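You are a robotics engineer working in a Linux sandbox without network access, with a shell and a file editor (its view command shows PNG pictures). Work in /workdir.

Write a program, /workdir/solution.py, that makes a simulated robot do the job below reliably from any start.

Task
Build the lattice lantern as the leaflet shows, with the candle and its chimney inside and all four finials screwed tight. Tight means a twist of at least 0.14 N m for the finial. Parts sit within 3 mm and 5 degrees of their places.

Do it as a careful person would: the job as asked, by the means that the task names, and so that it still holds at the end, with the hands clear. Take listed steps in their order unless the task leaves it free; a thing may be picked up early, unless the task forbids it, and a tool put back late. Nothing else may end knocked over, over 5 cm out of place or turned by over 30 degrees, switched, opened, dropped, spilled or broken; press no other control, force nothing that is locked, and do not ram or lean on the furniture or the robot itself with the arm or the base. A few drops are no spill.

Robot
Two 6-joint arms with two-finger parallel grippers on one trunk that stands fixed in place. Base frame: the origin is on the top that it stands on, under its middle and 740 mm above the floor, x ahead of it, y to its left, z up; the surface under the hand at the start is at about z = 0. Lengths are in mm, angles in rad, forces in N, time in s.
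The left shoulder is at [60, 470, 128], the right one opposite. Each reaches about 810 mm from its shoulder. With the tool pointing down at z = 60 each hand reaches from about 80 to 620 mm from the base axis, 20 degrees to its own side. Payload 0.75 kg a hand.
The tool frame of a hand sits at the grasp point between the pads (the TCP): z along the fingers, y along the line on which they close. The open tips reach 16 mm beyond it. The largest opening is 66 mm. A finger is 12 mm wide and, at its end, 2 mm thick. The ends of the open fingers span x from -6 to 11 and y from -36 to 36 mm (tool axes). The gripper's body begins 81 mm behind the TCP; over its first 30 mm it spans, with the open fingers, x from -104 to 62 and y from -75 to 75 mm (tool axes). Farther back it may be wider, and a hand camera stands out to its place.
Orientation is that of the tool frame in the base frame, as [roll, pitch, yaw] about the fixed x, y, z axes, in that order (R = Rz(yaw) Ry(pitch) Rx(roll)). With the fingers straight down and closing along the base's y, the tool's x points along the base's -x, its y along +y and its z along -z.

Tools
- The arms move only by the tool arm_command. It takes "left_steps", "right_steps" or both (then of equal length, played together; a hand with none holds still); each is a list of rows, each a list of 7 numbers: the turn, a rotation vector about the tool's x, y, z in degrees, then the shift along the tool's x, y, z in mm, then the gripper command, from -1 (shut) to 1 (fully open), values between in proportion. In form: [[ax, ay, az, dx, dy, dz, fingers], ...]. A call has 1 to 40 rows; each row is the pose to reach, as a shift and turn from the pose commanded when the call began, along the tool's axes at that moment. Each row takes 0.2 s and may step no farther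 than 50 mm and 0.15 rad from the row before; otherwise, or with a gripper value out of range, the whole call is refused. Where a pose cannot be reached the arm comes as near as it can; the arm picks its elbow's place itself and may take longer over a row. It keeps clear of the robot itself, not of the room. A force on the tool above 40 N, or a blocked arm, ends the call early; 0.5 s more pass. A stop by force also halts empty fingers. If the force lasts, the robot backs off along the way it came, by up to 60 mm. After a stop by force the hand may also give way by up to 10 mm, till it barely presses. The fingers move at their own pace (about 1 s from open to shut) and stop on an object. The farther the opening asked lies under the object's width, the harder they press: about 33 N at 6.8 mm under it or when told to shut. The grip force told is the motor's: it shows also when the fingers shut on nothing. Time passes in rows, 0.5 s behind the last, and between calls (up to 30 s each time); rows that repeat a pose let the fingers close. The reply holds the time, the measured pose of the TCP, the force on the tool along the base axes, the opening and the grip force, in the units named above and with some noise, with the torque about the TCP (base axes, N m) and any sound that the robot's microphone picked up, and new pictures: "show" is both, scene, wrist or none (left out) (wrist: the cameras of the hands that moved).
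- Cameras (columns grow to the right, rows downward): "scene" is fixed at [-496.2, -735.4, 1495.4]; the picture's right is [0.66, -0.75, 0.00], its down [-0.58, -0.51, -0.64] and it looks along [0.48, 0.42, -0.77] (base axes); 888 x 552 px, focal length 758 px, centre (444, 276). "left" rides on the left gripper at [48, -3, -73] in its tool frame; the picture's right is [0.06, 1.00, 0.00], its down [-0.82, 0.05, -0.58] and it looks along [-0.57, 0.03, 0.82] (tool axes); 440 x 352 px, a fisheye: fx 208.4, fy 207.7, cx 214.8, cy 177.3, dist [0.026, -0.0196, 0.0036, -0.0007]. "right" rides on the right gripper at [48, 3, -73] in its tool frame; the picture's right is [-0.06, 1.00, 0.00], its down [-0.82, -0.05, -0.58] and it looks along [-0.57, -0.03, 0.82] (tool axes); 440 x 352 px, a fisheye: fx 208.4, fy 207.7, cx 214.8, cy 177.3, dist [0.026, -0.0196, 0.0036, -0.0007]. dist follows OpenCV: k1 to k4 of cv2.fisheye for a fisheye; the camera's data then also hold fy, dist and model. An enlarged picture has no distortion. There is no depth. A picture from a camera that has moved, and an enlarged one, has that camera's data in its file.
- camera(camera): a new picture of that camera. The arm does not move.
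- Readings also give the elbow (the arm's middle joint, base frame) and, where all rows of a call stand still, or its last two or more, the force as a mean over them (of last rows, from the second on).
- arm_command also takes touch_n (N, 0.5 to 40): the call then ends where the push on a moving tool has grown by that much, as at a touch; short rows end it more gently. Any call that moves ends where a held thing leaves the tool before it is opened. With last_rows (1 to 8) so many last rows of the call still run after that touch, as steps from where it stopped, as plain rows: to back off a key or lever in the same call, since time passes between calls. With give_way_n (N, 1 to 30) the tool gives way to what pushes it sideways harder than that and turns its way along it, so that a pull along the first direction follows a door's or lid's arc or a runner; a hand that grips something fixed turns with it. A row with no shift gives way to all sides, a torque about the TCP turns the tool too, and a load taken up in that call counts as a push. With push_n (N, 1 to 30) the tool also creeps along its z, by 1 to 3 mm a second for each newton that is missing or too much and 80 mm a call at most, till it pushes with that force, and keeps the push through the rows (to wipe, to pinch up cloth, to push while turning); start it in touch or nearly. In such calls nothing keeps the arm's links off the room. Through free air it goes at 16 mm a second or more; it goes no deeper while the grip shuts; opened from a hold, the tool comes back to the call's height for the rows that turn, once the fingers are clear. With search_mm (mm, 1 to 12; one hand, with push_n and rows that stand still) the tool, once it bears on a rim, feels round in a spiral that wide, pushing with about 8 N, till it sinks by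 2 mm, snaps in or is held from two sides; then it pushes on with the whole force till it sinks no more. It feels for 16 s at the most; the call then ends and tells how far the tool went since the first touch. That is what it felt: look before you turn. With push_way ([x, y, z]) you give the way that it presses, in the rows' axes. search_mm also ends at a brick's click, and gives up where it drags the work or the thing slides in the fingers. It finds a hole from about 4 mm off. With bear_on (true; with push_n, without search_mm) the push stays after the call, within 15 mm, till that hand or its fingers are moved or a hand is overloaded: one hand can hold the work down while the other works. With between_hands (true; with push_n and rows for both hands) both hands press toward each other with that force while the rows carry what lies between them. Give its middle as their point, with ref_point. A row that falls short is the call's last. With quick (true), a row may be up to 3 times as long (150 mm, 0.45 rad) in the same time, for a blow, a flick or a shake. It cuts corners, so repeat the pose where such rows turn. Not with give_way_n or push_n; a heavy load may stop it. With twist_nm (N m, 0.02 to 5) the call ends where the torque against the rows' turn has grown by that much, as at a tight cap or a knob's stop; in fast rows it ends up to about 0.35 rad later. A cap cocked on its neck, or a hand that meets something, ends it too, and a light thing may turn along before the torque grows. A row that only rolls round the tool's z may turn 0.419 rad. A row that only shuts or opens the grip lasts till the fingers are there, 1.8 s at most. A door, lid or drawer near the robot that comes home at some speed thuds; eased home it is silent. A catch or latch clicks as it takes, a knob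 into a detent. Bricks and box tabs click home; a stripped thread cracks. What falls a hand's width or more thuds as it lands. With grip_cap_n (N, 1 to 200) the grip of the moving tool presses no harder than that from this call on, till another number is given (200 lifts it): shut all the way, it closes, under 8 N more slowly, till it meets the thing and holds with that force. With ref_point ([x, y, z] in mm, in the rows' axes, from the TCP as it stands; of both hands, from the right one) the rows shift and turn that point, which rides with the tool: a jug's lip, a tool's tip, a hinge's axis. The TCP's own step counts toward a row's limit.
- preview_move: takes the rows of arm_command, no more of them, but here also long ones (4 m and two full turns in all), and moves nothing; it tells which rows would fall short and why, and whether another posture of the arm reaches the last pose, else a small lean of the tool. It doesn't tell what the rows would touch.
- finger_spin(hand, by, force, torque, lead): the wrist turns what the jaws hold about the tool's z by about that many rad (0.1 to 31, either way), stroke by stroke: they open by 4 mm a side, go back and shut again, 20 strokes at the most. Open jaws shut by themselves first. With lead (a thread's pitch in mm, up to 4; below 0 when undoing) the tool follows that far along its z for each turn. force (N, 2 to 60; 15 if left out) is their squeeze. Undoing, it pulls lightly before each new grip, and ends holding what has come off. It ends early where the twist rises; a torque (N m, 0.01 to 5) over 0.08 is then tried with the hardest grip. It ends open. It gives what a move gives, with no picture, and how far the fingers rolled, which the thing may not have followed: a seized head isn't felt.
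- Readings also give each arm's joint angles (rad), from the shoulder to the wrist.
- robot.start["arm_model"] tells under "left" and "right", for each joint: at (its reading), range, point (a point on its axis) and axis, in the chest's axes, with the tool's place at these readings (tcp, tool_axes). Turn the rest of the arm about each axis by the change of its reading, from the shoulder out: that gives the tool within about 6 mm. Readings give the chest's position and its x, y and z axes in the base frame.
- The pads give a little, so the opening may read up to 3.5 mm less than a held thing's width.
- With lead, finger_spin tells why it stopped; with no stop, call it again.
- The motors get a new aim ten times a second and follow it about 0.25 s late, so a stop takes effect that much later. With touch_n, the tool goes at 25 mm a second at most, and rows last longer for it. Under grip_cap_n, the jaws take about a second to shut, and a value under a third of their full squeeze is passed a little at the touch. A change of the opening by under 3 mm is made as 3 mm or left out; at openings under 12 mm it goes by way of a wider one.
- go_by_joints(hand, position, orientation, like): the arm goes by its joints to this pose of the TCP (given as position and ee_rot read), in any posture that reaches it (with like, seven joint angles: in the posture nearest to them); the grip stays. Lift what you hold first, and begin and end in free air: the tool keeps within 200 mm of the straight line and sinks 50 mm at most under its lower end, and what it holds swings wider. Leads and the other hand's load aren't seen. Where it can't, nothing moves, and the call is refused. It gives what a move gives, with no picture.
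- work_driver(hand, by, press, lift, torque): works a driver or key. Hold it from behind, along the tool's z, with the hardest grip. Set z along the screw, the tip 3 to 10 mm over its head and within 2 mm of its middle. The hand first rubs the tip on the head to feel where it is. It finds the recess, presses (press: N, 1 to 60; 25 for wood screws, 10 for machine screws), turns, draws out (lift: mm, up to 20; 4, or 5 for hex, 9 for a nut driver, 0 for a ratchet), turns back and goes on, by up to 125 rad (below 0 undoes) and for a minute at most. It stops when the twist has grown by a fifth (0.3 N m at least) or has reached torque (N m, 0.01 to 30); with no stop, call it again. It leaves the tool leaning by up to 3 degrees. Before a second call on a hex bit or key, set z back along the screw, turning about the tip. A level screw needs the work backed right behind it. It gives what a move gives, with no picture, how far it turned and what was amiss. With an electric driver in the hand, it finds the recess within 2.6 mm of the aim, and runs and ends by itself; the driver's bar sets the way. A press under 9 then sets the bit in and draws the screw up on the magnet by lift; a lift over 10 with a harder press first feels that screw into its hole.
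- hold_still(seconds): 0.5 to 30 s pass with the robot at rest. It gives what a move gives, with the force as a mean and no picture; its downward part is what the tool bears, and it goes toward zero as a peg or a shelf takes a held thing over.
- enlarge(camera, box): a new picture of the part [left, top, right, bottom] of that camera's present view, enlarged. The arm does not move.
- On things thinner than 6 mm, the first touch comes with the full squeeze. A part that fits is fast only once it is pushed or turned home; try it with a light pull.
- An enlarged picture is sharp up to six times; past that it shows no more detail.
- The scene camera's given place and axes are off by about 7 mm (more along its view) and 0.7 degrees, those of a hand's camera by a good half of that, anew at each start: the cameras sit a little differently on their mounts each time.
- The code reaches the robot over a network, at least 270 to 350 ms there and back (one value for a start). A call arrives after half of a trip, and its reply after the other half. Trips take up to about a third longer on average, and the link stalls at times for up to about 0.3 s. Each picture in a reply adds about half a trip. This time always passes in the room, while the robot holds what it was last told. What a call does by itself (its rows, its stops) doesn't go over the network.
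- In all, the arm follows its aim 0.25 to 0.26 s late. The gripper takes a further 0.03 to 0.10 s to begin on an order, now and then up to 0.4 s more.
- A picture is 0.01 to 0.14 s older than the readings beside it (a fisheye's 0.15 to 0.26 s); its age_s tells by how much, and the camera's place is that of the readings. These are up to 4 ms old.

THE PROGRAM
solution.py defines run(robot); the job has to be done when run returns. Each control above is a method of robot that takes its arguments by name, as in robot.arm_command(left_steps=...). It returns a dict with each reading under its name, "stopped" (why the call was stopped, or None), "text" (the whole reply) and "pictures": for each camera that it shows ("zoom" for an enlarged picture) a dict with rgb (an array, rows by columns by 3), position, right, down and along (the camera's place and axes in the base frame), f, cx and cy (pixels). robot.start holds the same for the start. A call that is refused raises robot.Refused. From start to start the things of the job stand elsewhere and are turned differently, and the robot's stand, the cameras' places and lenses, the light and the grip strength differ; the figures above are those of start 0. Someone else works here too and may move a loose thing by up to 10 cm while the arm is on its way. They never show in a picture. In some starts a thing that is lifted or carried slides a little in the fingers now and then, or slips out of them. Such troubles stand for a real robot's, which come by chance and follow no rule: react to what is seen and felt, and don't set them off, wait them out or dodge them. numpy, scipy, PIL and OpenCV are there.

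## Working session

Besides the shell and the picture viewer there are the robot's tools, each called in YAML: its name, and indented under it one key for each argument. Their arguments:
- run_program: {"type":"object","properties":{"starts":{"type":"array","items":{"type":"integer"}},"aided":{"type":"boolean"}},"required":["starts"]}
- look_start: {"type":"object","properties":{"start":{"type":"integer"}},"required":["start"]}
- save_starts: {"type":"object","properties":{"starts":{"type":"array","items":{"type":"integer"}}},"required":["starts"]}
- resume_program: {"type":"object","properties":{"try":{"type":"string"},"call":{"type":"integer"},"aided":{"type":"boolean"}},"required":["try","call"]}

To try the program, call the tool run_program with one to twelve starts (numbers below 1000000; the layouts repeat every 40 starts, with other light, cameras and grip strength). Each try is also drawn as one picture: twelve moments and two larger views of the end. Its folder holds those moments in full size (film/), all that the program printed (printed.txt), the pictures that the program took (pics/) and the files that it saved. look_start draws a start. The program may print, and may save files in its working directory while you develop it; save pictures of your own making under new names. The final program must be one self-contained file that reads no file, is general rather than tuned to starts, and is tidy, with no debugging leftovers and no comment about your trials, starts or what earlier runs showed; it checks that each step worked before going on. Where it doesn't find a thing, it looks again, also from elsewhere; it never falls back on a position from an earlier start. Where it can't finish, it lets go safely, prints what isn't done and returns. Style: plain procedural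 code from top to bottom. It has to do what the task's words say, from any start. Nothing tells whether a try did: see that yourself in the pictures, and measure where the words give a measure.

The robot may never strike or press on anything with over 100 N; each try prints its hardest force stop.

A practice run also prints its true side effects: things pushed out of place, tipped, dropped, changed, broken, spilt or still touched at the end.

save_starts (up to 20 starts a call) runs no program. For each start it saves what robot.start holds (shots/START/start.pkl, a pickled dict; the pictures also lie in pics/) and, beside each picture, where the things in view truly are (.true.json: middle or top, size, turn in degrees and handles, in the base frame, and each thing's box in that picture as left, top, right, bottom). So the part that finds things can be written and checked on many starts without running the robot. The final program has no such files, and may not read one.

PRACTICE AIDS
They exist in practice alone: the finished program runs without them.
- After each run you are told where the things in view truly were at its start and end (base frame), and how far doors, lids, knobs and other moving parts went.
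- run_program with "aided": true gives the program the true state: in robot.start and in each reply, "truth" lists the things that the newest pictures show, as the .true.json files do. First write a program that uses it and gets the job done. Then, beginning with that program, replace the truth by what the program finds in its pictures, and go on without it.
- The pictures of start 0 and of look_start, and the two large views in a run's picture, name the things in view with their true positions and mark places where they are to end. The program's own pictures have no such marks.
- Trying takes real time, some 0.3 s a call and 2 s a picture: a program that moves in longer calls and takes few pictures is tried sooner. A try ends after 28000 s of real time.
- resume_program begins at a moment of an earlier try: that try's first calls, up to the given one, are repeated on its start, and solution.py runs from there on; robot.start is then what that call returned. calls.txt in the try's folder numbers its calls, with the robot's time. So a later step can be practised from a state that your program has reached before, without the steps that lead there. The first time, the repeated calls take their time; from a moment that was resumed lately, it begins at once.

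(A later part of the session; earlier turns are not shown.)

```bash
cd /workdir && cat src/g_grasp.py src/h_handle.py
```

```text
# ---------------------------------------------------------------- choosing grasps

PAD = np.array([3.0, 0.0, 10.0])
LIFT = 45.0
FAILED = []


def pinches(width, spots, tilts, twists=(0,)):
    """Poses of the tool in a part's own axes: the pads at a spot, the hand tilted from the part's top by so many
    degrees and, over a part that lies, twisted about the vertical."""
    return [{"width": width, "tilt": tilt, "merit": -0.04 * abs(tilt - 15) - 0.15 * abs(twist),
             "grip": pose(spot) @ turn(x=np.radians(twist)) @ turn(y=np.pi + np.radians(tilt)) @ pose(-PAD)}
            for spot, tilt, twist in product(spots, tilts, twists)]


PARTS = {  # the grip force, the equal turns round the part's axis, the lean in degrees from which it rights itself
    kind: {"squeeze": squeeze, "turns": turns, "rocks": rocks, "pinches": ways} for kind, squeeze, turns, rocks, ways in (
        ("rod", 33, 24, 0, pinches(5, [(0, 0, 142)], range(-20, 31, 10))),
        ("free spot", 0, 24, 0, pinches(0, [(0, 0, 6)], range(-40, 41, 20))),
        ("cup", 20, 24, 0, pinches(60, [(0, 0, 12)], range(-30, 41, 10))),
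        ("candle", 25, 24, 8, pinches(32, [(0, 0, 49)], range(-110, 111, 10)) + pinches(32, [(0, 0, 20)], [70, 90, 110])
         + pinches(32, [(0, 0, 20)], [-70, -90, -110])
         + pinches(60, [(8, y, 30) for y in (0, -7, 7)], [55, 70, 90, 110, 125], [90, -90])),
        ("chimney", 22, 24, 0, pinches(52, [(0, 0, 92)], range(-110, 111, 10))),
        ("post", 33, 4, 0, pinches(22, [(0, 0, 115)], [-90, *range(-65, 66, 5), 90])),
        ("post foot", 0, 4, 0, pinches(22, [(0, 0, 76)], range(-10, 21, 5))),
        ("panel", 33, 2, 0, pinches(5, [(x, 0, 112) for x in (0, -25, 25)], range(-90, 91, 10))),
        ("frame", 33, 4, 0, pinches(30, [(0, 52, 7.5), (0, -52, 7.5)], range(-30, 31, 10))),
        ("hood", 25, 4, 0, pinches(23, [(0, 0, 42)], range(-30, 41, 10))),
        ("finial", 33, 24, 24, pinches(21, [(-3, 0, 9)], [0]) + pinches(21, [(1, 0, 9)], [30, 60, 70])
         + pinches(21, [(-1, 0, 9)], [-30, -60, -70]) + pinches(21, [(0, 0, 6)], [100, 130, 160, -100, -130, -160])
         + pinches(25, [(0, 0, 6)], [70, 100, 130, -70, -100, -130], [25, -25])
         + pinches(30, [(0, 0, 13)], [70, 100, 130, -70, -100, -130], [55, -55])
         + pinches(30, [(0, y, 13) for y in (0, -4, 4)], [95, -95], [90, 72, -72])))}


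def solids_of(things):
    """The solids of the things: with the table and the board, and without."""
    return bodies(things), bodies([thing for thing in things if thing["kind"] not in ("room", "board")])


def surroundings(*left_out):
    return solids_of(all_but(*left_out))


def merit(hand, tool, heights, opening, solids):
    """How good it is to move the hand straight up or down through these heights above the pose tool."""
    postures = [reach(hand, shift(z=height) @ tool) for height in heights] if abs(tool[2, 1]) < 0.3 else [None]
    if any(joints is None for joints in postures) or np.ptp(postures, axis=0).max() > 1.2:
        return -np.inf
    room = 20.0
    for joints in postures:
        parts = arm_parts(hand, joints, opening)
        room = min(gap(parts[1:3], solids[0], room), gap(parts[3:], solids[1], room) + 3)
        if room < 4 or gap(parts[3:], solids[0], 0) < 0:
            return -np.inf
    if room < 20 and gap([dict(parts[2], T=shift(z=z) @ parts[2]["T"]) for z in (30, 60, 90)], solids[1], 4) < 4:
        return -np.inf
    failures = sum(length(difference(tool, T) * (1, 1, 1, 60, 60, 60)) < 25 for T in FAILED)
    return 12 * np.log(room / 20) + min(map(comfort, postures)) - 100 * tool[2, 1] ** 2 - 6 * failures


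def best_turn(way, grip, T, heights, spare, solids):
    """Of the poses in which a thing at T looks the same, the one that suits the grip best, with its merit."""
    turns = PARTS[way["thing"]["kind"]]["turns"]
    level = np.arctan2(T[2, 1], T[2, 0]) if turns > 4 else 0
    poses = [T @ turn(z=level + 2 * np.pi * k / turns) for k in range(turns)]
    merits = [merit(way["hand"], S @ grip, heights, min(66, way["width"] + spare), solids) for S in poses]
    return max(merits), poses[np.argmax(merits)]


def ranked(plans):
    return sorted([plan for plan in plans if plan["merit"] > -np.inf], key=lambda plan: -plan["merit"])


def best_of(plans):
    if not plans:
        raise Setback("no hand can take the part as it lies")
    return plans[0]


def takings(thing, solids, tilts=(0, 180), hands=HANDS):
    """The ways to take a thing where it is, the best first. Lying posts and chimneys have no upper end."""
    kind, poses, found = thing["kind"], [thing["T"]], []
    if kind in ("post", "chimney") and lean_of(thing["T"]) > 1:
        poses.append(end_for_end(thing))
    for hand, pinch, T in product(hands, PARTS[kind]["pinches"], poses):
        if tilts[0] <= abs(pinch["tilt"]) <= tilts[1]:
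            way = dict(pinch, hand=hand, thing=thing)
            worth, start = best_turn(way, pinch["grip"], T, (0, LIFT / 2, LIFT), 14, solids)
            found.append(dict(way, merit=pinch["merit"] + worth, start=start))
    return ranked(found)


def moves(ways, goal, solids, hover=LIFT, drops=(0,), rocks=0):
    """The ways that also serve to lower the thing to goal from hover mm above, and let it go some drop higher."""
    found = []
    for way, drop in product(ways, drops):
        lean = np.clip(np.radians(abs(way["tilt"]) - 38) - lean_of(goal), 0, np.radians(rocks))
        rock, raised = turn(y=-np.sign(way["tilt"]) * lean), shift(z=way["width"] / 2 * np.sin(lean) * (1 + lean_of(goal)))
        worth, end = best_turn(way, rock @ way["grip"], raised @ goal, np.linspace(drop, hover, 4), 8, solids)
        found.append(dict(way, merit=way["merit"] + worth - 0.4 * drop, end=end @ rock, drop=drop))
    return ranked(found)


def free_spots(thing, radius, solids, hands):
    """Level places out of the lantern's way with room for a thing, those at the easiest reach of the hands first."""
    spots, random = [], np.random.default_rng(CELL["calls"])
    for x, y in random.uniform((105, -480), (470, 380), (500, 2)):
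        levels = ground(np.array(square(radius + 12, 0, x, y)))
        if np.ptp(levels) == 0 and np.abs((x, y) - HOME).max() > 115 + radius:
            T = shift(x, y, levels[0])
            if gap([{"kind": "finial", "T": T}], solids[1], radius + 25) >= radius + 25:
                spots.append(T)
    return sorted(spots, key=lambda T: max(abs(length((T - SHOULDERS[hand])[:2, 3]) - 380) for hand in hands))


def moves_aside(thing, hands, lying=False):
    """Ways to stand or lay a thing on a free spot from which one of the hands can take it on."""
    kind, solids, found = thing["kind"], surroundings(thing), []
    ways, corners = takings(thing, solids, (0, 180 if lying else 90)), SHAPES[kind]["corners"]
    ways = [way for hand in HANDS for way in [way for way in ways if way["hand"] == hand][:5]]
    lean = turn(y=np.radians(RESTS[kind][int(lying)][0]))
    rest = pose(-middle_of({"kind": kind, "T": lean}) * (1, 1, 0) - UP * apply(lean, corners)[:, 2].min()) @ lean
    for hand in hands if ways else ():
        shared = [hand] if any(way["hand"] == hand for way in ways) else HANDS
        for count, spot in enumerate(free_spots(thing, length(apply(rest, corners)[:, :2]).max(), solids, shared)[:80]):
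            if count < 12 or not found:
                goal = spot @ turn(z=np.arctan2(*(SHOULDERS[hand] - spot)[1::-1, 3]) + 0.5 * (count % 3 - 1)) @ rest
                for onward in takings({"kind": kind, "T": goal}, solids, (60, 60) if lying else (0, 0), [hand])[:1]:
                    found += [dict(plan, merit=plan["merit"] + onward["merit"])
                              for plan in moves(ways, goal, solids, rocks=PARTS[kind]["rocks"])]
    return ranked(found)


def nudges(thing):
    """Ways to push a thing that cannot be pinched where it lies to a place where it can."""
    solids, everything, found = surroundings(thing), surroundings(), []
    corners, middle = apply(thing["T"], SHAPES[thing["kind"]]["corners"]), middle_of(thing) * (1, 1, 0)
    for distance in (22, 45, 75):
        for way in [turn(z=k * np.pi / 6)[:3, 0] for k in range(12)] if not found else ():
            track = [dict(thing, T=pose(gone * way) @ thing["T"]) for gone in np.linspace(0, distance, 6)]
            if gap(track, solids[0]) < gap([thing], solids[0], 0) - 2 or not (onward := takings(track[-1], solids)):
                continue
            for run_up, height in product((13, 24), corners[:, 2].min() + np.array([9, 15])):
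                spot = middle + (((corners - middle) @ way).min() - run_up) * way + height * UP
                for plan in takings({"kind": "free spot", "T": pose(spot)}, everything):
                    path = [pose(gone * way) @ plan["start"] for gone in np.linspace(0, distance + run_up - 7, 5)]
                    worth = min(merit(plan["hand"], T @ plan["grip"], (0, LIFT), 14, solids) for T in path)
                    found.append(dict(plan, thing=thing, merit=worth + onward[0]["merit"] - 0.3 * (run_up + height),
                                      end=path[-1], pushed=track[-1]["T"]))
    return ranked(found)



# ---------------------------------------------------------------- taking things and putting them in place

def miss(hand, T, point):
    """How far a point (tool frame) is from where it would be with the tool at T."""
    return difference(T @ pose(point), tool_pose(hand) @ pose(point))


def steer(hand, T, point, within, tries=5):
    for _ in range(tries):
        if length(miss(hand, T, point) * (1, 1, 0.2, 20, 20, 40)) < within:
            break
        servo(hand, T, point)


def squeeze(plan):
    set_fingers(plan["hand"], 0, PARTS[plan["thing"]["kind"]]["squeeze"])
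    if not min(plan["width"] - 4.5, 0.55 * plan["width"]) < ARMS[plan["hand"]]["width"] < plan["width"] + 4:
        raise Setback(f"the fingers missed the {plan['thing']['kind']}")


def close_in(hand, tool):
    """Lower the open fingers to the pose tool."""
    move_straight(hand, shift(z=18) @ tool)
    steer(hand, shift(z=16) @ tool, PAD, 1.5, 3)
    move_straight(hand, shift(z=1) @ tool, 6)
    steer(hand, tool, PAD, 0.7, 3)


def grasp(plan):
    hand, thing = plan["hand"], plan["thing"]
    arm, kind = ARMS[hand], thing["kind"]
    park(OTHER[hand])
    thing["T"] = plan["start"]
    travel(hand, posture(hand, shift(z=LIFT) @ thing["T"] @ plan["grip"]), min(66.0, plan["width"] + 14.0))
    spread = [2, 2, 0.5, 0.015, 0.015, 0.04] if lean_of(thing["T"]) < 0.1 else [2, 2, 1, 0.04, 0.04, 0.05]
    refit(look_at(around(thing, 15), (hand, "scene")), [thing], [freedom([thing], spread)], (7, 2.5, 1.5))
    if thing["support"] < 0.3 or not (is_sure(thing) or "checked" in thing or kind == "rod"):
        raise Setback(f"the {kind} is not where it was")
    close_in(hand, thing["T"] @ plan["grip"])
    squeeze(plan)
    arm.update(held=thing, grasp=inverse(tool_pose(hand)) @ thing["T"])
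    plan["start"] = thing["T"]


def rise(hand, height):
    """Go straight up by that height, or by as much of it as is in reach."""
    while height > 10 and reach(hand, shift(z=height) @ tool_pose(hand), 0.05) is None:
        height -= 10
    move_straight(hand, shift(z=height) @ tool_pose(hand), 8)


def let_go(plan, height=LIFT):
    arm = ARMS[plan["hand"]]
    arm["held"] = None
    relax(plan["hand"])
    set_fingers(plan["hand"], arm["opening"] or max(plan["width"], arm["width"]) + 8)
    rise(plan["hand"], height)


def set_down(plan, T):
    """Bring the held thing to the pose T on the table or in its rack."""
    hand, over = plan["hand"], LIFT if plan["thing"]["kind"] == "post" else 22
    tool = shift(z=2.5 if lean_of(T) > 1 else 0) @ T @ inverse(ARMS[hand]["grasp"])
    travel(hand, posture(hand, shift(z=LIFT) @ tool))
    for _ in range(6):
        move_straight(hand, shift(z=over) @ tool, 8)
        steer(hand, shift(z=over - 2) @ tool, ARMS[hand]["grasp"][:3, 3], 1, 3)
        move_straight(hand, tool, 3)
        if miss(hand, tool, PAD)[2] > -10:
            break
    steer(hand, tool, PAD, 0.3, 1)


def nudge(plan):
    hand, tool = plan["hand"], plan["start"] @ plan["grip"]
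    park(OTHER[hand])
    travel(hand, posture(hand, shift(z=LIFT) @ tool), 13.0)
    close_in(hand, tool)
    move_straight(hand, plan["end"] @ plan["grip"], 3)
    plan["thing"]["T"] = plan["pushed"]


def check_place(hand, thing):
    """Look how a thing has come to rest under the hand, and search for it where it is not there."""
    found = pin_down(thing, look_at(around(thing, 35), (hand, "scene")))
    thing.update(T=found["T"], checked=True)
    if not is_sure(found) or (thing["kind"] == "candle" and lean_of(thing["T"]) > 1):
        rise(hand, 100)
        find_again(thing)


def locate(views, thing, spread, about=None, axes=None):
    """Fit the lantern and then a thing at it to the same views, so that the one is known closely against the other."""
    base = CELL["base"]
    lantern = [base] + [other for other in all_but(thing) if "seat" in other]
    marks = [base] + [other for other in lantern if other["kind"] in GUIDES.values()]
    if refit(views, marks, [freedom(lantern, [1.5, 1.5, 0, 0, 0, 0.015])], (6,)) < 0.43:
        whole = lantern + [thing] if "seat" in thing else lantern
        cast_about(look_at(around(base, 60), CAMERAS), marks, whole, [15, 15, 0, 0, 0, 0.12], base["T"][:3, 3])
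    frees = ([freedom(lantern, [1, 1, 0, 0, 0, 0.01])] + unsure(views)
             + [freedom([mark], [0.15, 0.15, 0, 0.001, 0.001, 0.004]) for mark in marks[1:]])
    fit(views, marks, THINGS, frees, (2.5,))
    free = freedom([thing], spread, about, axes)
    fit(views, [thing], THINGS, [free], (4 * max(spread), 2.5))
    fit(views, [thing] + marks, THINGS, [free] + frees, (1.5,))


def measure(hand, seat, slip):
    """Find where the held thing lies in the fingers, and where the lantern is."""
    thing, tool = ARMS[hand]["held"], tool_pose(hand)
    views = look_at(np.vstack([around(thing, 12), ball(apply(place_of(seat), (0, 0, seat["entry"] - 10)), 45)]), CAMERAS)
    spread, pivot = np.array([1, 0.4, 1, 0.008, 0.025, 0.008]), (apply(tool, PAD), tool[:3, :3])
    locate(views, thing, slip * spread, *pivot)
    if not is_sure(thing) or thing["kind"] == "panel":  # the edges of a panel's rails are easily taken for each other
        cast_about(views, [thing], [thing], [4, 1, 4, 0.03, 0.06 if is_sure(thing) else 0.25, 0.03], *pivot)
        locate(views, thing, spread, *pivot)
    if thing["support"] < 0.3:
        raise Setback(f"the {thing['kind']} is not to be made out in the fingers")
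    ARMS[hand]["grasp"] = inverse(tool) @ thing["T"]


SEATS = [{"kind": kind, "T": T, "entry": entry, "depth": depth, "hover": hover} for kind, entry, depth, hover, places in (
    ("cup", 4, 4, 130, [shift(z=22)]), ("candle", 8, 8, 90, [shift(z=26)]), ("chimney", 14, 9, 85, [shift(z=26)]),
    ("post", 146, 26, 162, [shift(x, y, 16) for y in (-52, 52) for x in (52, -52)]),
    ("panel", 119, 9, 155, [turn(z=k * np.pi / 2) @ shift(0, -52, 22) for k in (0, 1, 3, 2)]),
    ("frame", 21, 9, 38, [shift(z=141)]), ("finial", 9, 4.5, 26, [shift(x, y, 153) for x, y in RODS]),
    ("hood", 6, 6, 50, [shift(z=147)])) for T in places]
GUIDES = {"candle": "cup", "chimney": "cup", "panel": "post", "hood": "frame"}


def place_of(seat):
    """Where a part belongs, given the play of the parts that guide it."""
    T = CELL["base"]["T"] @ seat["T"]
    guides = [thing for thing in THINGS if "seat" in thing and thing["kind"] == GUIDES.get(seat["kind"])
              and length(difference(thing["T"], T)[:2]) < 60]
    tops = [apply(guide["T"] - CELL["base"]["T"] @ guide["seat"]["T"], UP * SHAPES[guide["kind"]]["corners"].max(0))
            for guide in guides]
    return shift(*np.mean(tops, 0)[:2]) @ T if guides else T


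def tool_over(hand, seat, height):
    return place_of(seat) @ shift(z=height) @ inverse(ARMS[hand]["grasp"])


def height_over(thing, seat):
    return thing["T"][2, 3] - place_of(seat)[2, 3]


def has_entered(thing, seat):
    return (height_over(thing, seat) < seat["entry"] - seat["depth"] / 2 and lean_of(thing["T"]) < 0.09
            and length(difference(thing["T"], place_of(seat))[:2]) < 6)


def sway(hand, T, sizes):
    """Press towards T while the hand sways to and fro through it, in ever new directions."""
    command = commands_for(hand, [posture(hand, T)])[0]
    k = np.arange(24)[:, None]
    swings = np.sin(np.pi * k / 23) * np.cos([1.0, 1.0, 0, 0.9, 0.9, 0.7] * k) * np.cos(0.3 * k - np.pi / 2 * np.arange(6))
    send(hand, [nudged(command, swing * sizes) for swing in swings])


def enter(hand, seat, drop):
    """Start the held thing into its seat, and look whether it has gone in or has only moved in the fingers."""
    arm, thing, entry, depth = ARMS[hand], ARMS[hand]["held"], seat["entry"], seat["depth"]
    for _ in range(8):
        if gap(arm_parts(hand, posture(hand, tool_over(hand, seat, drop)))[2:], surroundings(thing)[0]) < -3:
            raise Setback(f"the {thing['kind']} has moved too far in the fingers")
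        move_straight(hand, tool_over(hand, seat, entry + 7), 8)
        measure(hand, seat, 1)
        foot = arm["grasp"][:3, 3]
        steer(hand, tool_over(hand, seat, entry + 3), foot, 0.6)
        for height in entry - np.minimum([0, 2, 4, 9, *np.arange(9, max(10, depth), 4)], depth):
            if height_over(thing, seat) > max(height, entry - 0.75 * depth):
                servo(hand, tool_over(hand, seat, max(height, height_over(thing, seat) - 4)), foot, 0.8)
        for size in (2, 3):
            if not has_entered(thing, seat):
                goal = tool_over(hand, seat, min(entry, height_over(thing, seat)) - 6)
                twist = 0.09 if seat["kind"] == "chimney" else 0.01
                sway(hand, shift(*0.5 * miss(hand, goal, foot)[:2]) @ goal, np.array([size, size, 0, 0, 0, twist]))
        measure(hand, seat, 2)
        if has_entered(thing, seat):
            return
        move_straight(hand, shift(z=entry + 14 - height_over(thing, seat)) @ tool_pose(hand), 8)
    raise Setback(f"the {seat['kind']} does not go in")


def push_home(hand, seat, drop):
    arm, kind = ARMS[hand], seat["kind"]
    if height_over(arm["held"], seat) > drop + 30:
        set_fingers(hand, 0, 4)
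        while height_over(arm["held"], seat) > drop + 12:
            before = height_over(arm["held"], seat)
            move_straight(hand, tool_over(hand, seat, max(drop + 8, before - 30)), 5)
            if height_over(arm["held"], seat) > before - 2:
                raise Setback(f"the {kind} sticks")
    move_straight(hand, tool_over(hand, seat, drop - 1), 4)
    if not drop and height_over(arm["held"], seat) > 1:
        sway(hand, tool_over(hand, seat, -2), np.array([1.5, 1.5, 0, 0.015, 0.015, 0.04]))


def jog(seat):
    """Shake a post low down between half open fingers, so that it drops from the rim into its pocket."""
    post, foot = seat["part"], {"kind": "post foot", "T": place_of(seat) @ shift(z=6)}
    plan = best_of(takings(foot, surroundings(post)))
    hand, grip = plan["hand"], inverse(place_of(seat)) @ plan["start"] @ plan["grip"]
    seat["hand"] = hand
    park(OTHER[hand])
    travel(hand, posture(hand, shift(z=80) @ place_of(seat) @ grip), 36)
    locate(look_at(around(post, 30), (hand, "scene")), post, [1, 1, 1, 0.01, 0.01, 0.03], middle_of(post))
    tool, corners = place_of(seat) @ grip, [(0, 0), (4, 4), (-4, -4), (0, 0), (4, -4), (-4, 4), (0, 0)]
    close_in(hand, tool)
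    set_fingers(hand, 25)
    follow(hand, [posture(hand, shift(*spot) @ tool) for a, b in zip(corners, corners[1:]) for spot in np.linspace(a, b, 7)])
    set_fingers(hand, 36)
    rise(hand, 70)


def roll(hand, angle, stride, **options):
    """Roll the wrist to that angle."""
    by = angle - ARMS[hand]["joints"][5]
    send(hand, [ARMS[hand]["command"] @ turn(z=a) for a in np.linspace(0, by, 2 + int(abs(by) / stride))[1:]], **options)


def tighten(hand, stride):
    """Roll the wrist on by one stroke. Tells whether the finial stops it, and then stands well over the twist asked for."""
    try:
        roll(hand, 2.75, stride, twist_nm=0.18)
    except Setback:
        if ARMS[hand]["width"] < 15:
            raise
        for _ in range(6):
            send(hand, [ARMS[hand]["command"] @ turn(z=angle) for angle in (0.01, 0.02, 0.02)])
            if ARMS[hand]["twist"] > 0.24:
                return True
    return False


def screw(plan):
    """Turn a finial down stroke by stroke, and centre the hand on it anew for each one."""
    hand, seat, finial = plan["hand"], plan["seat"], plan["thing"]
    ARMS[hand]["held"] = None
    relax(hand)
    park(OTHER[hand])
    for stroke in range(12):
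        seat["tight"] = tighten(hand, 0.14 if height_over(finial, seat) > 1.5 else 0.047)
        if seat["tight"]:
            return
        set_fingers(hand, 34)
        if ARMS[hand]["adrift"]:
            fix_command(hand)
        if tool_pose(hand)[2, 3] < place_of(seat)[2, 3] + 17.2:
            rise(hand, 8)
        roll(hand, -2.8, 0.4)
        finial["T"] = place_of(seat) @ shift(z=max(0, 4 - 0.7 * stroke))
        locate(look_at(ball(finial["T"][:3, 3], 60), (hand, "scene")), finial, [0.3, 0.3, 1.5, 0, 0, 0])
        upright = turn(z=np.arctan2(*tool_pose(hand)[1::-1, 0])) @ turn(x=np.pi)
        steer(hand, pose(apply(place_of(seat), (0, 0, 19.6))) @ upright, (0.7, 0, 12), 0.6, 4)
        squeeze(plan)
    raise Setback("the finial does not get tight")


def insert(plan):
    """Take a part to its seat, or take hold again of one that is not yet home."""
    hand, thing, seat = plan["hand"], plan["thing"], plan["seat"]
    seat["T"] = seat["T"] @ inverse(place_of(seat)) @ plan["end"]
    grasp(plan)
    if "part" not in seat:
        rise(hand, LIFT)
        postures = [posture(hand, tool_over(hand, seat, z)) for z in (seat["entry"], plan["drop"], seat["hover"])]
        travel(hand, postures[-1])
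        watch(OTHER[hand], apply(place_of(seat), (0, 0, seat["entry"] + 5)), postures)
        measure(hand, seat, 2.5)
        if length(difference(thing["T"], place_of(seat))[:2]) > 4:
            move_straight(hand, tool_over(hand, seat, seat["hover"] - 5), 8)
        enter(hand, seat, plan["drop"])
        seat["part"], thing["seat"] = thing, seat
    if seat["kind"] == "finial":
        screw(plan)
    else:
        push_home(hand, seat, plan["drop"])
    let_go(plan, LIFT if seat["entry"] > 100 else max(LIFT, seat["hover"]))


def is_seated(seat, hand):
    """Look whether the part that the hand has let go sits in its seat."""
    thing = seat["part"]
    if ARMS[OTHER[hand]]["parked"]:
        watch(OTHER[hand], apply(place_of(seat), (0, 0, seat["entry"] + 5)), [ARMS[hand]["joints"]])
    views, results = look_at(around(thing, 30), CAMERAS), []
    for offset in (shift(z=2), inverse(place_of(seat)) @ thing["T"]):
        thing["T"] = place_of(seat) @ offset
        locate(views, thing, [1, 1, 3, 0.015, 0.015, 0.06], middle_of(thing))
        results.append((thing["support"], inverse(place_of(seat)) @ thing["T"]))
    support, offset = max(results, key=lambda result: result[0])
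    thing.update(T=place_of(seat) @ offset, support=support)
    if not is_sure(thing):
        cast_about(views, [thing], [thing], [5, 5, 5, 0.15, 0.15, 0.1], middle_of(thing))
    offset, period = inverse(place_of(seat)) @ thing["T"], 2 * np.pi / PARTS[seat["kind"]]["turns"]
    twisted = period > 1 and abs((yaw_of(offset) + period / 2) % period - period / 2) > 0.06
    aside = length(middle_of(dict(thing, T=offset))[:2])
    if thing["support"] < 0.3:
        find_again(thing)
    elif aside < 2.7 and offset[2, 3] < 1.8 and lean_of(offset) < 0.045 and not twisted:
        return seat.get("tight", seat["kind"] != "finial")
    elif seat["kind"] not in ("post", "panel", "frame", "finial") or not (has_entered(thing, seat) or "tight" in seat):
        del thing["seat"], seat["part"]
    return False
```

```bash
cd /workdir && cat src/i_job.py && cat tools/hooks.py tools/build.sh tools/env.py tools/ev.sh tools/sub.py
```

```text
# ---------------------------------------------------------------- the job

def loose_things(*kinds):
    return [thing for thing in THINGS if thing["kind"] in kinds and "seat" not in thing]


def look_afresh(*kinds):
    THINGS[:] = all_but(*loose_things(*kinds))
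    look_for(kinds, [WORK_AREA])


def plans_for(seat):
    """Ways to get on with a seat: a move straight to it or, failing that, to a spot from where it can go on."""
    kind, goal = seat["kind"], place_of(seat)
    tilts = (0, {"finial": 0, "panel": 90}.get(kind, 70))
    if "part" in seat:
        period = 2 * np.pi / PARTS[kind]["turns"]
        return [dict(way, seat=seat, drop=0, end=goal @ turn(z=round(yaw_of(inverse(goal) @ way["start"]) / period) * period))
                for way in takings(seat["part"], surroundings(seat["part"]), tilts)]
    hands = [hand for hand in HANDS if SIDE[hand] * seat["T"][1, 3] > -10]
    loose = sorted(loose_things(kind), key=lambda thing: -SIDE[hands[0]] * thing["T"][1, 3])
    drops = (0, 10, 20, 30) if kind in ("post", "panel") else (0,)
    plans = ranked([dict(plan, seat=seat) for thing in loose for solids in [surroundings(thing)]
                    for plan in moves(takings(thing, solids, tilts), goal, solids, seat["hover"], drops)])
    for thing in loose if kind != "panel" else ():
        plans = plans or moves_aside(thing, hands) or plans_to_free(thing)
    return plans


def plans_to_free(thing):
    """Ways to move a thing to any open place; else to move away a neighbour that hinders that; else to push it free."""
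    if takings(thing, surroundings(thing)):
        return moves_aside(thing, HANDS) or (moves_aside(thing, HANDS, True) if lean_of(thing["T"]) > 1 else [])
    for other in loose_things(*MOVABLE):
        if takings(thing, surroundings(thing, other)) and (plans := moves_aside(other, HANDS, lean_of(other["T"]) > 1)):
            return plans
    return nudges(thing)


def carry_out(plans):
    plan = CELL["under way"] = best_of(plans)
    if "seat" in plan:
        plan["seat"]["hand"] = plan["hand"]
        insert(plan)
    elif "pushed" in plan:
        nudge(plan)
        let_go(plan)
    else:
        grasp(plan)
        rise(plan["hand"], LIFT)
        set_down(plan, plan["end"])
        let_go(plan)
    del CELL["under way"]
    if "seat" not in plan:
        check_place(plan["hand"], plan["thing"])


def recover():
    """After a move that broke off: put back what is still held, draw back, and find out where the part is."""
    if "under way" not in CELL:
        return
    plan = CELL["under way"]
    hand, thing, seat = plan["hand"], plan["thing"], plan.get("seat")
    if ARMS[hand]["adrift"]:
        fix_command(hand)
    held = ARMS[hand]["held"] and ARMS[hand]["width"] > plan["width"] / 2 and thing["kind"] != "rod"
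    FAILED.append(plan["end" if held else "start"] @ plan["grip"])
    over = seat and length(difference(thing["T"], place_of(seat))[:2]) < 10
    if over and (not held or has_entered(thing, seat)):
        seat["part"], thing["seat"] = thing, seat
    if held and "seat" not in thing:
        set_down(plan, plan["start"])
    del CELL["under way"]
    let_go(plan, 130 if "seat" in thing and seat["T"][2, 3] + seat["entry"] < 100 else LIFT)
    if "seat" not in thing and thing["kind"] != "rod":
        check_place(hand, thing)


def persist(step, tries):
    """Repeat a step till it reports that it is done. Where a hand has met something, look what has been moved."""
    for _ in range(tries):
        try:
            recover()
            if CELL.pop("bumped", False) and "board" in CELL:
                look_afresh("frame", *MOVABLE)
            if step():
                return
        except (Setback, CELL["robot"].Refused) as setback:
            print(f"Trying again: {setback}.")
    raise Setback("it did not work in many tries")


def fill(seat):
    """One move towards filling a seat. Tells whether it is filled."""
    if "part" in seat and is_seated(seat, seat["hand"]):
        return True
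    if "part" in seat and seat["kind"] == "post":
        jog(seat)
    elif plans := plans_for(seat):
        carry_out(plans)
    else:
        look_afresh(seat["kind"])
    return False


HOME = np.array([283.0, 2.0])
MOVABLE = ("cup", "candle", "chimney", "hood", "finial")


def in_the_way(thing):
    """Whether a thing lies where the lantern is to stand, or could not be taken beside it."""
    built = {"kind": "lantern" if thing["kind"] in ("finial", "hood") else "base", "T": shift(*HOME, 12)}
    fixtures = [other for other in THINGS if other["kind"] not in RESTS]
    return gap([thing], bodies([built])) < 12 or not takings(thing, solids_of(fixtures + [built]))


def pull_towards(goal):
    """Pull the base by one of its rods, where that brings it nearer to the goal and square. Tells whether it did."""
    base, finials = CELL["base"], loose_things("finial")
    solids, pulls = surroundings(base, *finials)[1], [(base["T"], None)]
    for (x, y), angle in product(RODS, np.radians([0, -22, 22, -45, 45])):
        way = apply(turn(z=angle), unit((x, y, 0)))
        for distance in range(5, 35 if angle else 100, 5):
            T = base["T"] @ pose((x, y, 0) + distance * way) @ turn(z=distance * np.sin(angle) / 225) @ shift(-x, -y)
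            if gap([dict(base, T=T)], solids) < min(7, gap([base], solids)):
                break
            pulls.append((T, shift(x, y)))

    def cost(T, corner):
        crowding = sum(max(0, 95 - np.abs(apply(inverse(T), middle_of(finial))).max()) for finial in finials)
        effort = 0 if corner is None else 1.5 + 0.3 * CELL["pulls"] ** 2
        return length(T[:2, 3] - goal) ** 2 / 30 + 500 * yaw_of(T) ** 2 + crowding ** 2 / 14 + effort

    T, corner = min(pulls, key=lambda option: cost(*option))
    if corner is not None:
        pull({"kind": "rod", "T": base["T"] @ corner}, shift(*((T - base["T"]) @ corner)[:2, 3]))
    return corner is not None


def draw_near():
    """One move towards having the base where both hands reach all of it. Tells whether it is there."""
    base, blockers = CELL["base"], [thing for thing in loose_things(*MOVABLE) if in_the_way(thing)]
    for thing in blockers:
        if plans := plans_to_free(thing):
            carry_out(plans)
            return False
    for thing in blockers:
        thing["waits"] = thing.get("waits", 0) + 1
        if thing["waits"] < 4 and takings(thing, surroundings(thing, base)):
            pull_towards(base["T"][:2, 3] + 45 * unit((base["T"] - thing["T"])[:2, 3]))
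            return False
    return not pull_towards(HOME)


def pull(rod, motion):
    plan = CELL["under way"] = best_of(takings(rod, surroundings()))
    base, hand, before = CELL["base"], plan["hand"], rod["T"]
    grasp(plan)
    move_straight(hand, shift(z=2) @ motion @ tool_pose(hand), 4)
    let_go(plan)
    del CELL["under way"]
    CELL["pulls"] += 1
    base["T"] = shift(*(rod["T"] - before)[:2, 3]) @ base["T"]
    free = freedom([base], [3, 3, 0, 0, 0, 0.1], rod["T"][:3, 3])
    views = look_at(around(base, 25), (hand, "scene"))
    if refit(views, [base], [free], (25, 8, 3, 1.5)) < 0.4:
        cast_about(views, [base], [base], [15, 15, 0, 0, 0, 0.12], base["T"][:3, 3])


def begin(robot):
    pictures = robot.start["pictures"]
    CELL.update(robot=robot, calls=-1, pulls=0, cameras=CAMERAS, lenses=pictures, scene=camera_pose(pictures["scene"]))
    for hand in HANDS:
        ARMS[hand] = {"stand": SHOULDERS[hand], "zero": np.zeros(6), "held": None, "opening": 66.0,
                      "adrift": True, "parked": False}
    take_readings(robot.start)
    for hand, arm in ARMS.items():
        arm["mount"] = arm["given mount"] = inverse(arm["read"]) @ camera_pose(pictures[hand])
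    THINGS[:] = [ROOM, MARGIN, UNKNOWN]


def get_bearings():
    park_both()
    find_base()
    calibrate()
    THINGS.append(CELL["base"])
    return True


def take_stock():
    """Find the parts. Finials that are hidden now can wait till the board is clearer."""
    look_for(COUNTS, [WORK_AREA])
    return not any(missing(kind) for kind in COUNTS if kind != "finial")


def withdraw():
    park_both()
    return True


def release(hand):
    """The last resort: lower what the hand holds onto whatever is under it, and open the fingers."""
    thing = ARMS[hand]["held"]
    with suppress(Setback, CELL["robot"].Refused):
        while thing and gap(moving_parts(hand), surroundings(thing)[0]) > 4:
            move_straight(hand, shift(z=-gap(moving_parts(hand), surroundings(thing)[0])) @ tool_pose(hand), 4)
    ARMS[hand]["held"] = None
    with suppress(Setback, CELL["robot"].Refused):
        set_fingers(hand, 66)


def run(robot):
    begin(robot)
    steps = [("finding the base", get_bearings, 3), ("finding the parts", take_stock, 3),
             ("drawing the base near", draw_near, 20)]
    steps += [(seat["kind"], partial(fill, seat), 12) for seat in SEATS]
    try:
        while steps:
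            persist(*steps[0][1:])
            del steps[0]
        print("The lantern is built and its finials are tight.")
    except Setback as setback:
        print(f"Giving up: {setback}. Not done: {', '.join(step[0] for step in steps)}.")
    try:
        persist(withdraw, 4)
    except Setback:
        print("The hands could not be taken back to their rest.")
        for hand in HANDS:
            release(hand)
# ---- development hooks (never in the final program)
import pickle, time, traceback, os, resource
np.set_printoptions(suppress=True, linewidth=220, precision=2)
DEG = np.array([1, 1, 1, 57.3, 57.3, 57.3]); CAP = 4000
def log(*a):
    with open('dev.txt', 'a') as f: print(CELL.get('calls'), *a, file=f)
def dump(name, obj):
    with open(name, 'ab') as f: pickle.dump(obj, f)
def state(): return ({k: v for k, v in CELL.items() if k != 'robot'} | {'lenses': {c: dict(l, rgb=np.broadcast_to(np.uint8(0), l['rgb'].shape[:2] + (0,))) for c, l in CELL['lenses'].items()}}, ARMS, THINGS)
def checkpoint(tag):
    log('CHECKPOINT', tag, 'cpu', round(time.process_time()), 'clock', CELL['reply']['clock'], 'MB', resource.getrusage(0).ru_maxrss // 1024); dump('states.pkl', (CELL['calls'], tag, state()))
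def slim(v): return {k: x for k, x in v.items() if k not in ('rgb', 'seat', 'maps')}
def wrap(g):
    f = globals()[g.__name__]
    return lambda *a, **k: g(f, *a, **k)
ZOOMS = []; QUIET = []
@wrap
def snap(f, camera, points):
    vs = f(camera, points)
    for v in vs:
        v['call'] = CELL['calls']; v['zoom'] = len(ZOOMS); ZOOMS.append(0); dump('views.pkl', slim(v))
        dump('jpg%d.pkl' % (v['zoom'] // 100), cv2.imencode('.jpg', v['rgb'], [cv2.IMWRITE_JPEG_QUALITY, 93, cv2.IMWRITE_JPEG_SAMPLING_FACTOR, 0x111111])[1].tobytes())
    return vs
@wrap
def fit(f, views, targets, things, frees, reaches=(6, 2.5, 1.5)):
    before = [t['T'] for t in targets]; vb = [v['T'] for v in views]
    s = f(views, targets, things, frees, reaches)
    if not QUIET and (reaches[-1] < 2 or targets[0]['kind'] in ('board', 'leaflet', 'wick')):
        log(' fit', ' '.join('%s %.2f' % (t['kind'], t.get('support', 0)) for t in targets[:2]), '|', ' '.join('%s%s %.2f' % (v.get('camera', '?')[0], v.get('call'), v.get('support', 0)) for v in views[:3]), '|',
            *[np.round(x['basis'] @ x['moved'] * DEG, 1) for x in frees[:2]])
        dump('fits.pkl', dict(call=CELL['calls'], views=[slim(v) for v in views], targets=[slim(t) for t in targets], things=[slim(t) for t in things], before=before, vb=vb))
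    return s
@wrap
def take_readings(f, reply):
    r = f(reply); CELL['reply'] = {k: v for k, v in reply.items() if k not in ('pictures', 'arm_model')}
    dump('reads.pkl', dict(CELL['reply'], call=CELL['calls']))
    if reply['stopped']: log('STOPPED', reply['stopped'])
    if reply.get('sound'): log('SOUND', reply['sound'])
    if reply['clock'] > CAP: raise KeyboardInterrupt('dev time cap')
    return r
@wrap
def adjust(f, s):
    m = f(s); CELL['misfits'] = (len(m), len(s)); return m
@wrap
def servo(f, hand, T, point, *a):
    f(hand, T, point, *a); log('  servo', np.round(miss(hand, T, point)[:3], 1), 'z %.1f' % apply(tool_pose(hand), point)[2])
@wrap
def set_fingers(f, hand, *a):
    f(hand, *a); log('  fingers', hand, np.round(a, 1), ARMS[hand]['width'], CELL['reply'][hand + '_grasp_force'], 'z %.1f' % tool_pose(hand)[2, 3])
@wrap
def send(f, h, poses, **k):
    J = lambda T: joints_for(inverse(SHOULDERS[h]) @ T)
    q0, c0 = ARMS[h]['joints'], J(ARMS[h]['command'])
    f(h, poses, **k)
    if poses: dump('moves.pkl', dict(call=CELL['calls'], hand=h, q0=q0, c0=c0, rows=[J(T) for T in poses[-4:]], n=len(poses), q1=ARMS[h]['joints'], held=ARMS[h]['held'] and ARMS[h]['held']['kind']))
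@wrap
def pin_down(f, guess, views):
    QUIET.append(1); t = f(guess, views); QUIET.pop()
    vs = [v for v in views if inside(v, project(v, middle_of(t)), -20)]
    dump('pins.pkl', dict(call=CELL['calls'], views=[slim(v) for v in vs], targets=[slim(t)], things=[slim(x) for x in THINGS]))
    log('PIN', t['kind'], middle_of(t).round(), 'by', (middle_of(t) - middle_of(guess)).round(), 'lean %d sc %.2f s %.2f' % (np.degrees(lean_of(t['T'])), guess.get('score', 0), t['support']))
    return t
@wrap
def cast_about(f, views, targets, members, *a):
    T = members[0]['T']; s = targets[0].get('support', 0); QUIET.append(1); f(views, targets, members, *a); QUIET.pop()
    log('CAST', targets[0]['kind'], '%.2f -> %.2f' % (s, targets[0]['support']), np.round(difference(members[0]['T'], T) * DEG, 1))
    dump('fits.pkl', dict(call=CELL['calls'], views=[slim(v) for v in views], targets=[slim(t) for t in targets], things=[slim(t) for t in THINGS]))
@wrap
def survey(f, area):
    CELL['surveys'] = CELL.get('surveys', 0) + (area is WORK_AREA)
    if CELL['surveys'] > 4: raise KeyboardInterrupt('dev survey cap')
    vs = f(area); dump('surveys.pkl', dict(call=CELL['calls'], area=area, views=[slim(v) for v in vs], things=[slim(x) for x in THINGS])); log('SURVEY', np.round(area).ravel()); return vs
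def _wrap(name):
    f = globals()[name]
    def g(hand, T, *a, **k):
        r = f(hand, T, *a, **k); point = ARMS[hand]['grasp'][:3, 3] if ARMS[hand]['held'] else PAD
        log('  ' + name[:5], '->', np.round(miss(hand, T, point) * DEG, 1), 'z %.1f' % apply(tool_pose(hand), point)[2], 'lead', np.round(lead_of(hand) * 1000).astype(int), 'Fz %d' % CELL['reply'][hand + '_ft_force'][2])
        return r
    globals()[name] = g
_wrap('sway'); _wrap('move_straight')
@wrap
def carry_out(f, plans):
    plan = plans[0]
    log("PLAN", plan["thing"]["kind"], plan["hand"], 'tilt', plan["tilt"], 'w', plan['width'], 'drop', plan.get("drop", "NUDGE"), 'merit %.0f' % plan["merit"], plan['start'][:3, 3].round(), 'lean %d' % np.degrees(lean_of(plan['start'])), 'seat' if 'seat' in plan else plan['end'][:3, 3].round())
    f(plans)
@wrap
def is_seated(f, seat, hand):
    t = seat['part']; ok = f(seat, hand); log('RESULT', t['kind'], ok, np.round(difference(inverse(place_of(seat)) @ t['T'], np.eye(4)) * DEG, 1), '%.2f' % t['support']); return ok
@wrap
def pull(f, *a):
    f(*a); log('BASE', CELL['base']['T'][:2, 3].round(), '%.1f %.2f' % (np.degrees(yaw_of(CELL['base']['T'])), CELL['base']['support']))
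@wrap
def jog(f, *a):
    log('JOG'); f(*a)
@wrap
def tighten(f, hand, stride):
    n = CELL['calls']; r = f(hand, stride); log('  twist', r, stride, CELL['calls'] - n, '%.2f j %.2f' % (ARMS[hand]['twist'], ARMS[hand]['joints'][5]), 'base', CELL['base']['T'][:2, 3].round(1), '%.1f' % np.degrees(yaw_of(CELL['base']['T']))); return r
class Setback(Exception):
    def __init__(s, text):
        super().__init__(text)
        if 'torque' not in text: log('SETBACK', text); dump('states.pkl', (CELL['calls'], 'setback', state()))
@wrap
def persist(f, step, tries):
    f(step, tries); checkpoint(getattr(step, '__name__', 'seat%d' % sum('part' in s for s in SEATS)))
@wrap
def run(f, robot):
    try: f(robot)
    except BaseException: log(traceback.format_exc()); print(traceback.format_exc()[-200:]); checkpoint('end')
#!/bin/bash
# tools/build.sh main.py  -> dev solution.py
cd /workdir; cat src/[a-y]_*.py tools/hooks.py "$@" > solution.py; python3 -m py_compile solution.py
import os,glob
os.environ['OMP_NUM_THREADS']='1'
exec(compile(''.join(open(f).read() for f in sorted(glob.glob('/workdir/src/[a-y]_*.py'))),'/workdir/solution.py','exec'))
exec(open('/workdir/tools/dev.py').read())
def loads(f):
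    out=[]
    with open(f,'rb') as h:
        while True:
            try: out.append(pickle.load(h))
            except EOFError: return out
def rundir(run): return sorted(glob.glob(f'/workdir/runs/{run}'))[-1]
def reload_view(run,v):
    f=rundir(run)+'/jpg%d.pkl'%(v['zoom']//100)
    if f not in JPG: JPG.clear(); JPG[f]=loads(f)
    return dict(v,maps={},rgb=cv2.imdecode(np.frombuffer(JPG[f][v['zoom']%100],np.uint8),1))
JPG={}
def relink():
    for t in THINGS:
        if 'seat' in t:
            k = min(range(len(SEATS)), key=lambda k: 1000 * (SEATS[k]['kind'] != t['kind']) + length(difference(SEATS[k]['T'], t['seat']['T'])[:2])); SEATS[k] = t['seat']
def set_state(run,call=10**9):
    n,tag,(c,a,t)=[s for s in loads(rundir(run)+'/states.pkl') if s[0]<=call][-1]
    CELL.clear(); CELL.update(c); ARMS.update(a); THINGS[:]=[{'unknown': UNKNOWN, 'room': ROOM, 'margin': MARGIN}.get(x['kind'], x) for x in t]; return n,tag
class Fake:
    """ideal arms, no pictures"""
    Refused=ValueError
    def __init__(s,start): s.start=start; s.r=dict(start); s.T={h:pose(start[h+'_position'],Rotation.from_euler('xyz',start[h+'_ee_rot']).as_matrix()) for h in HANDS}; s.rows=0; s.n=0
    def out(s):
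        for h in HANDS: s.r[h+'_position']=s.T[h][:3,3]; s.r[h+'_ee_rot']=Rotation.from_matrix(s.T[h][:3,:3]).as_euler('xyz')
        s.n+=1; return s.r
    def go_by_joints(s,hand,position,orientation): s.T[hand]=pose(position,Rotation.from_euler('xyz',orientation).as_matrix()); return s.out()
    def arm_command(s,**k):
        for h in HANDS:
            if h+'_steps' in k:
                P=[np.eye(4)]+[nudged(np.eye(4),np.r_[r[3:6],np.radians(r[:3])]) for r in k[h+'_steps']]
                for a,b in zip(P,P[1:]): d=difference(a,b); assert length(d[:3])<=50 and (length(d[3:])<=.15 or length(d[:5])<1e-6 and abs(d[5])<.419),d
                s.T[h]=s.T[h]@P[-1]; s.rows+=len(P)-1; s.r[h+'_width']=33*(1+k[h+'_steps'][-1][6])
        return s.out()

def zooms(run): return sorted(glob.glob(rundir(run)+'/pics/*zoom.png'),key=lambda f:int(os.path.basename(f).split('_')[0]))
class Replay:
    Refused=ValueError
    def __init__(s,run):
        s.start=pickle.load(open('/workdir/shots/%d/start.pkl'%int(rundir(run).split('start')[1]),'rb')); s.R=loads(rundir(run)+'/reads.pkl')[1:]; s.Z=zooms(run)
    def arm_command(s,**k): return s.R.pop(0)
    go_by_joints=arm_command
    def enlarge(s,**k): return {'pictures':{'zoom':loadpic(s.Z.pop(0))}}
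#!/bin/bash
# tools/ev.sh RUN FROM TO [pattern]
/workdir/tools/dv.sh $1 ${W:-140} | sed 's/np.float64//g; s/lead \[[^]]*\]//; s/\(\.[0-9][0-9]\)[0-9]\+/\1/g' | awk -v a=$2 -v b=$3 '$1>=a && $1<=b' | grep -E "${4:-SURVEY|PIN|PLAN|CAST|RESULT|SETBACK|BASE|JOG|SOUND}" | uniq -f1
def sub(p,a,b):
    import glob
    p=glob.glob('/workdir/src/%s_*.py'%p)[0] if len(p)==1 else p
    s=open(p).read(); assert s.count(a)==1,(p,a,s.count(a)); open(p,'w').write(s.replace(a,b))
def subdef(p,name,new):
    """replace the whole top-level def"""
    import glob,re
    p=glob.glob('/workdir/src/%s_*.py'%p)[0] if len(p)==1 else p
    s=open(p).read(); m=re.search(r'^def %s\(.*?(?=^\S|\Z)'%name,s,re.S|re.M); assert m,(p,name)
    open(p,'w').write(s[:m.start()]+(new.strip('\n')+'\n\n\n' if new else '')+s[m.end():])
```

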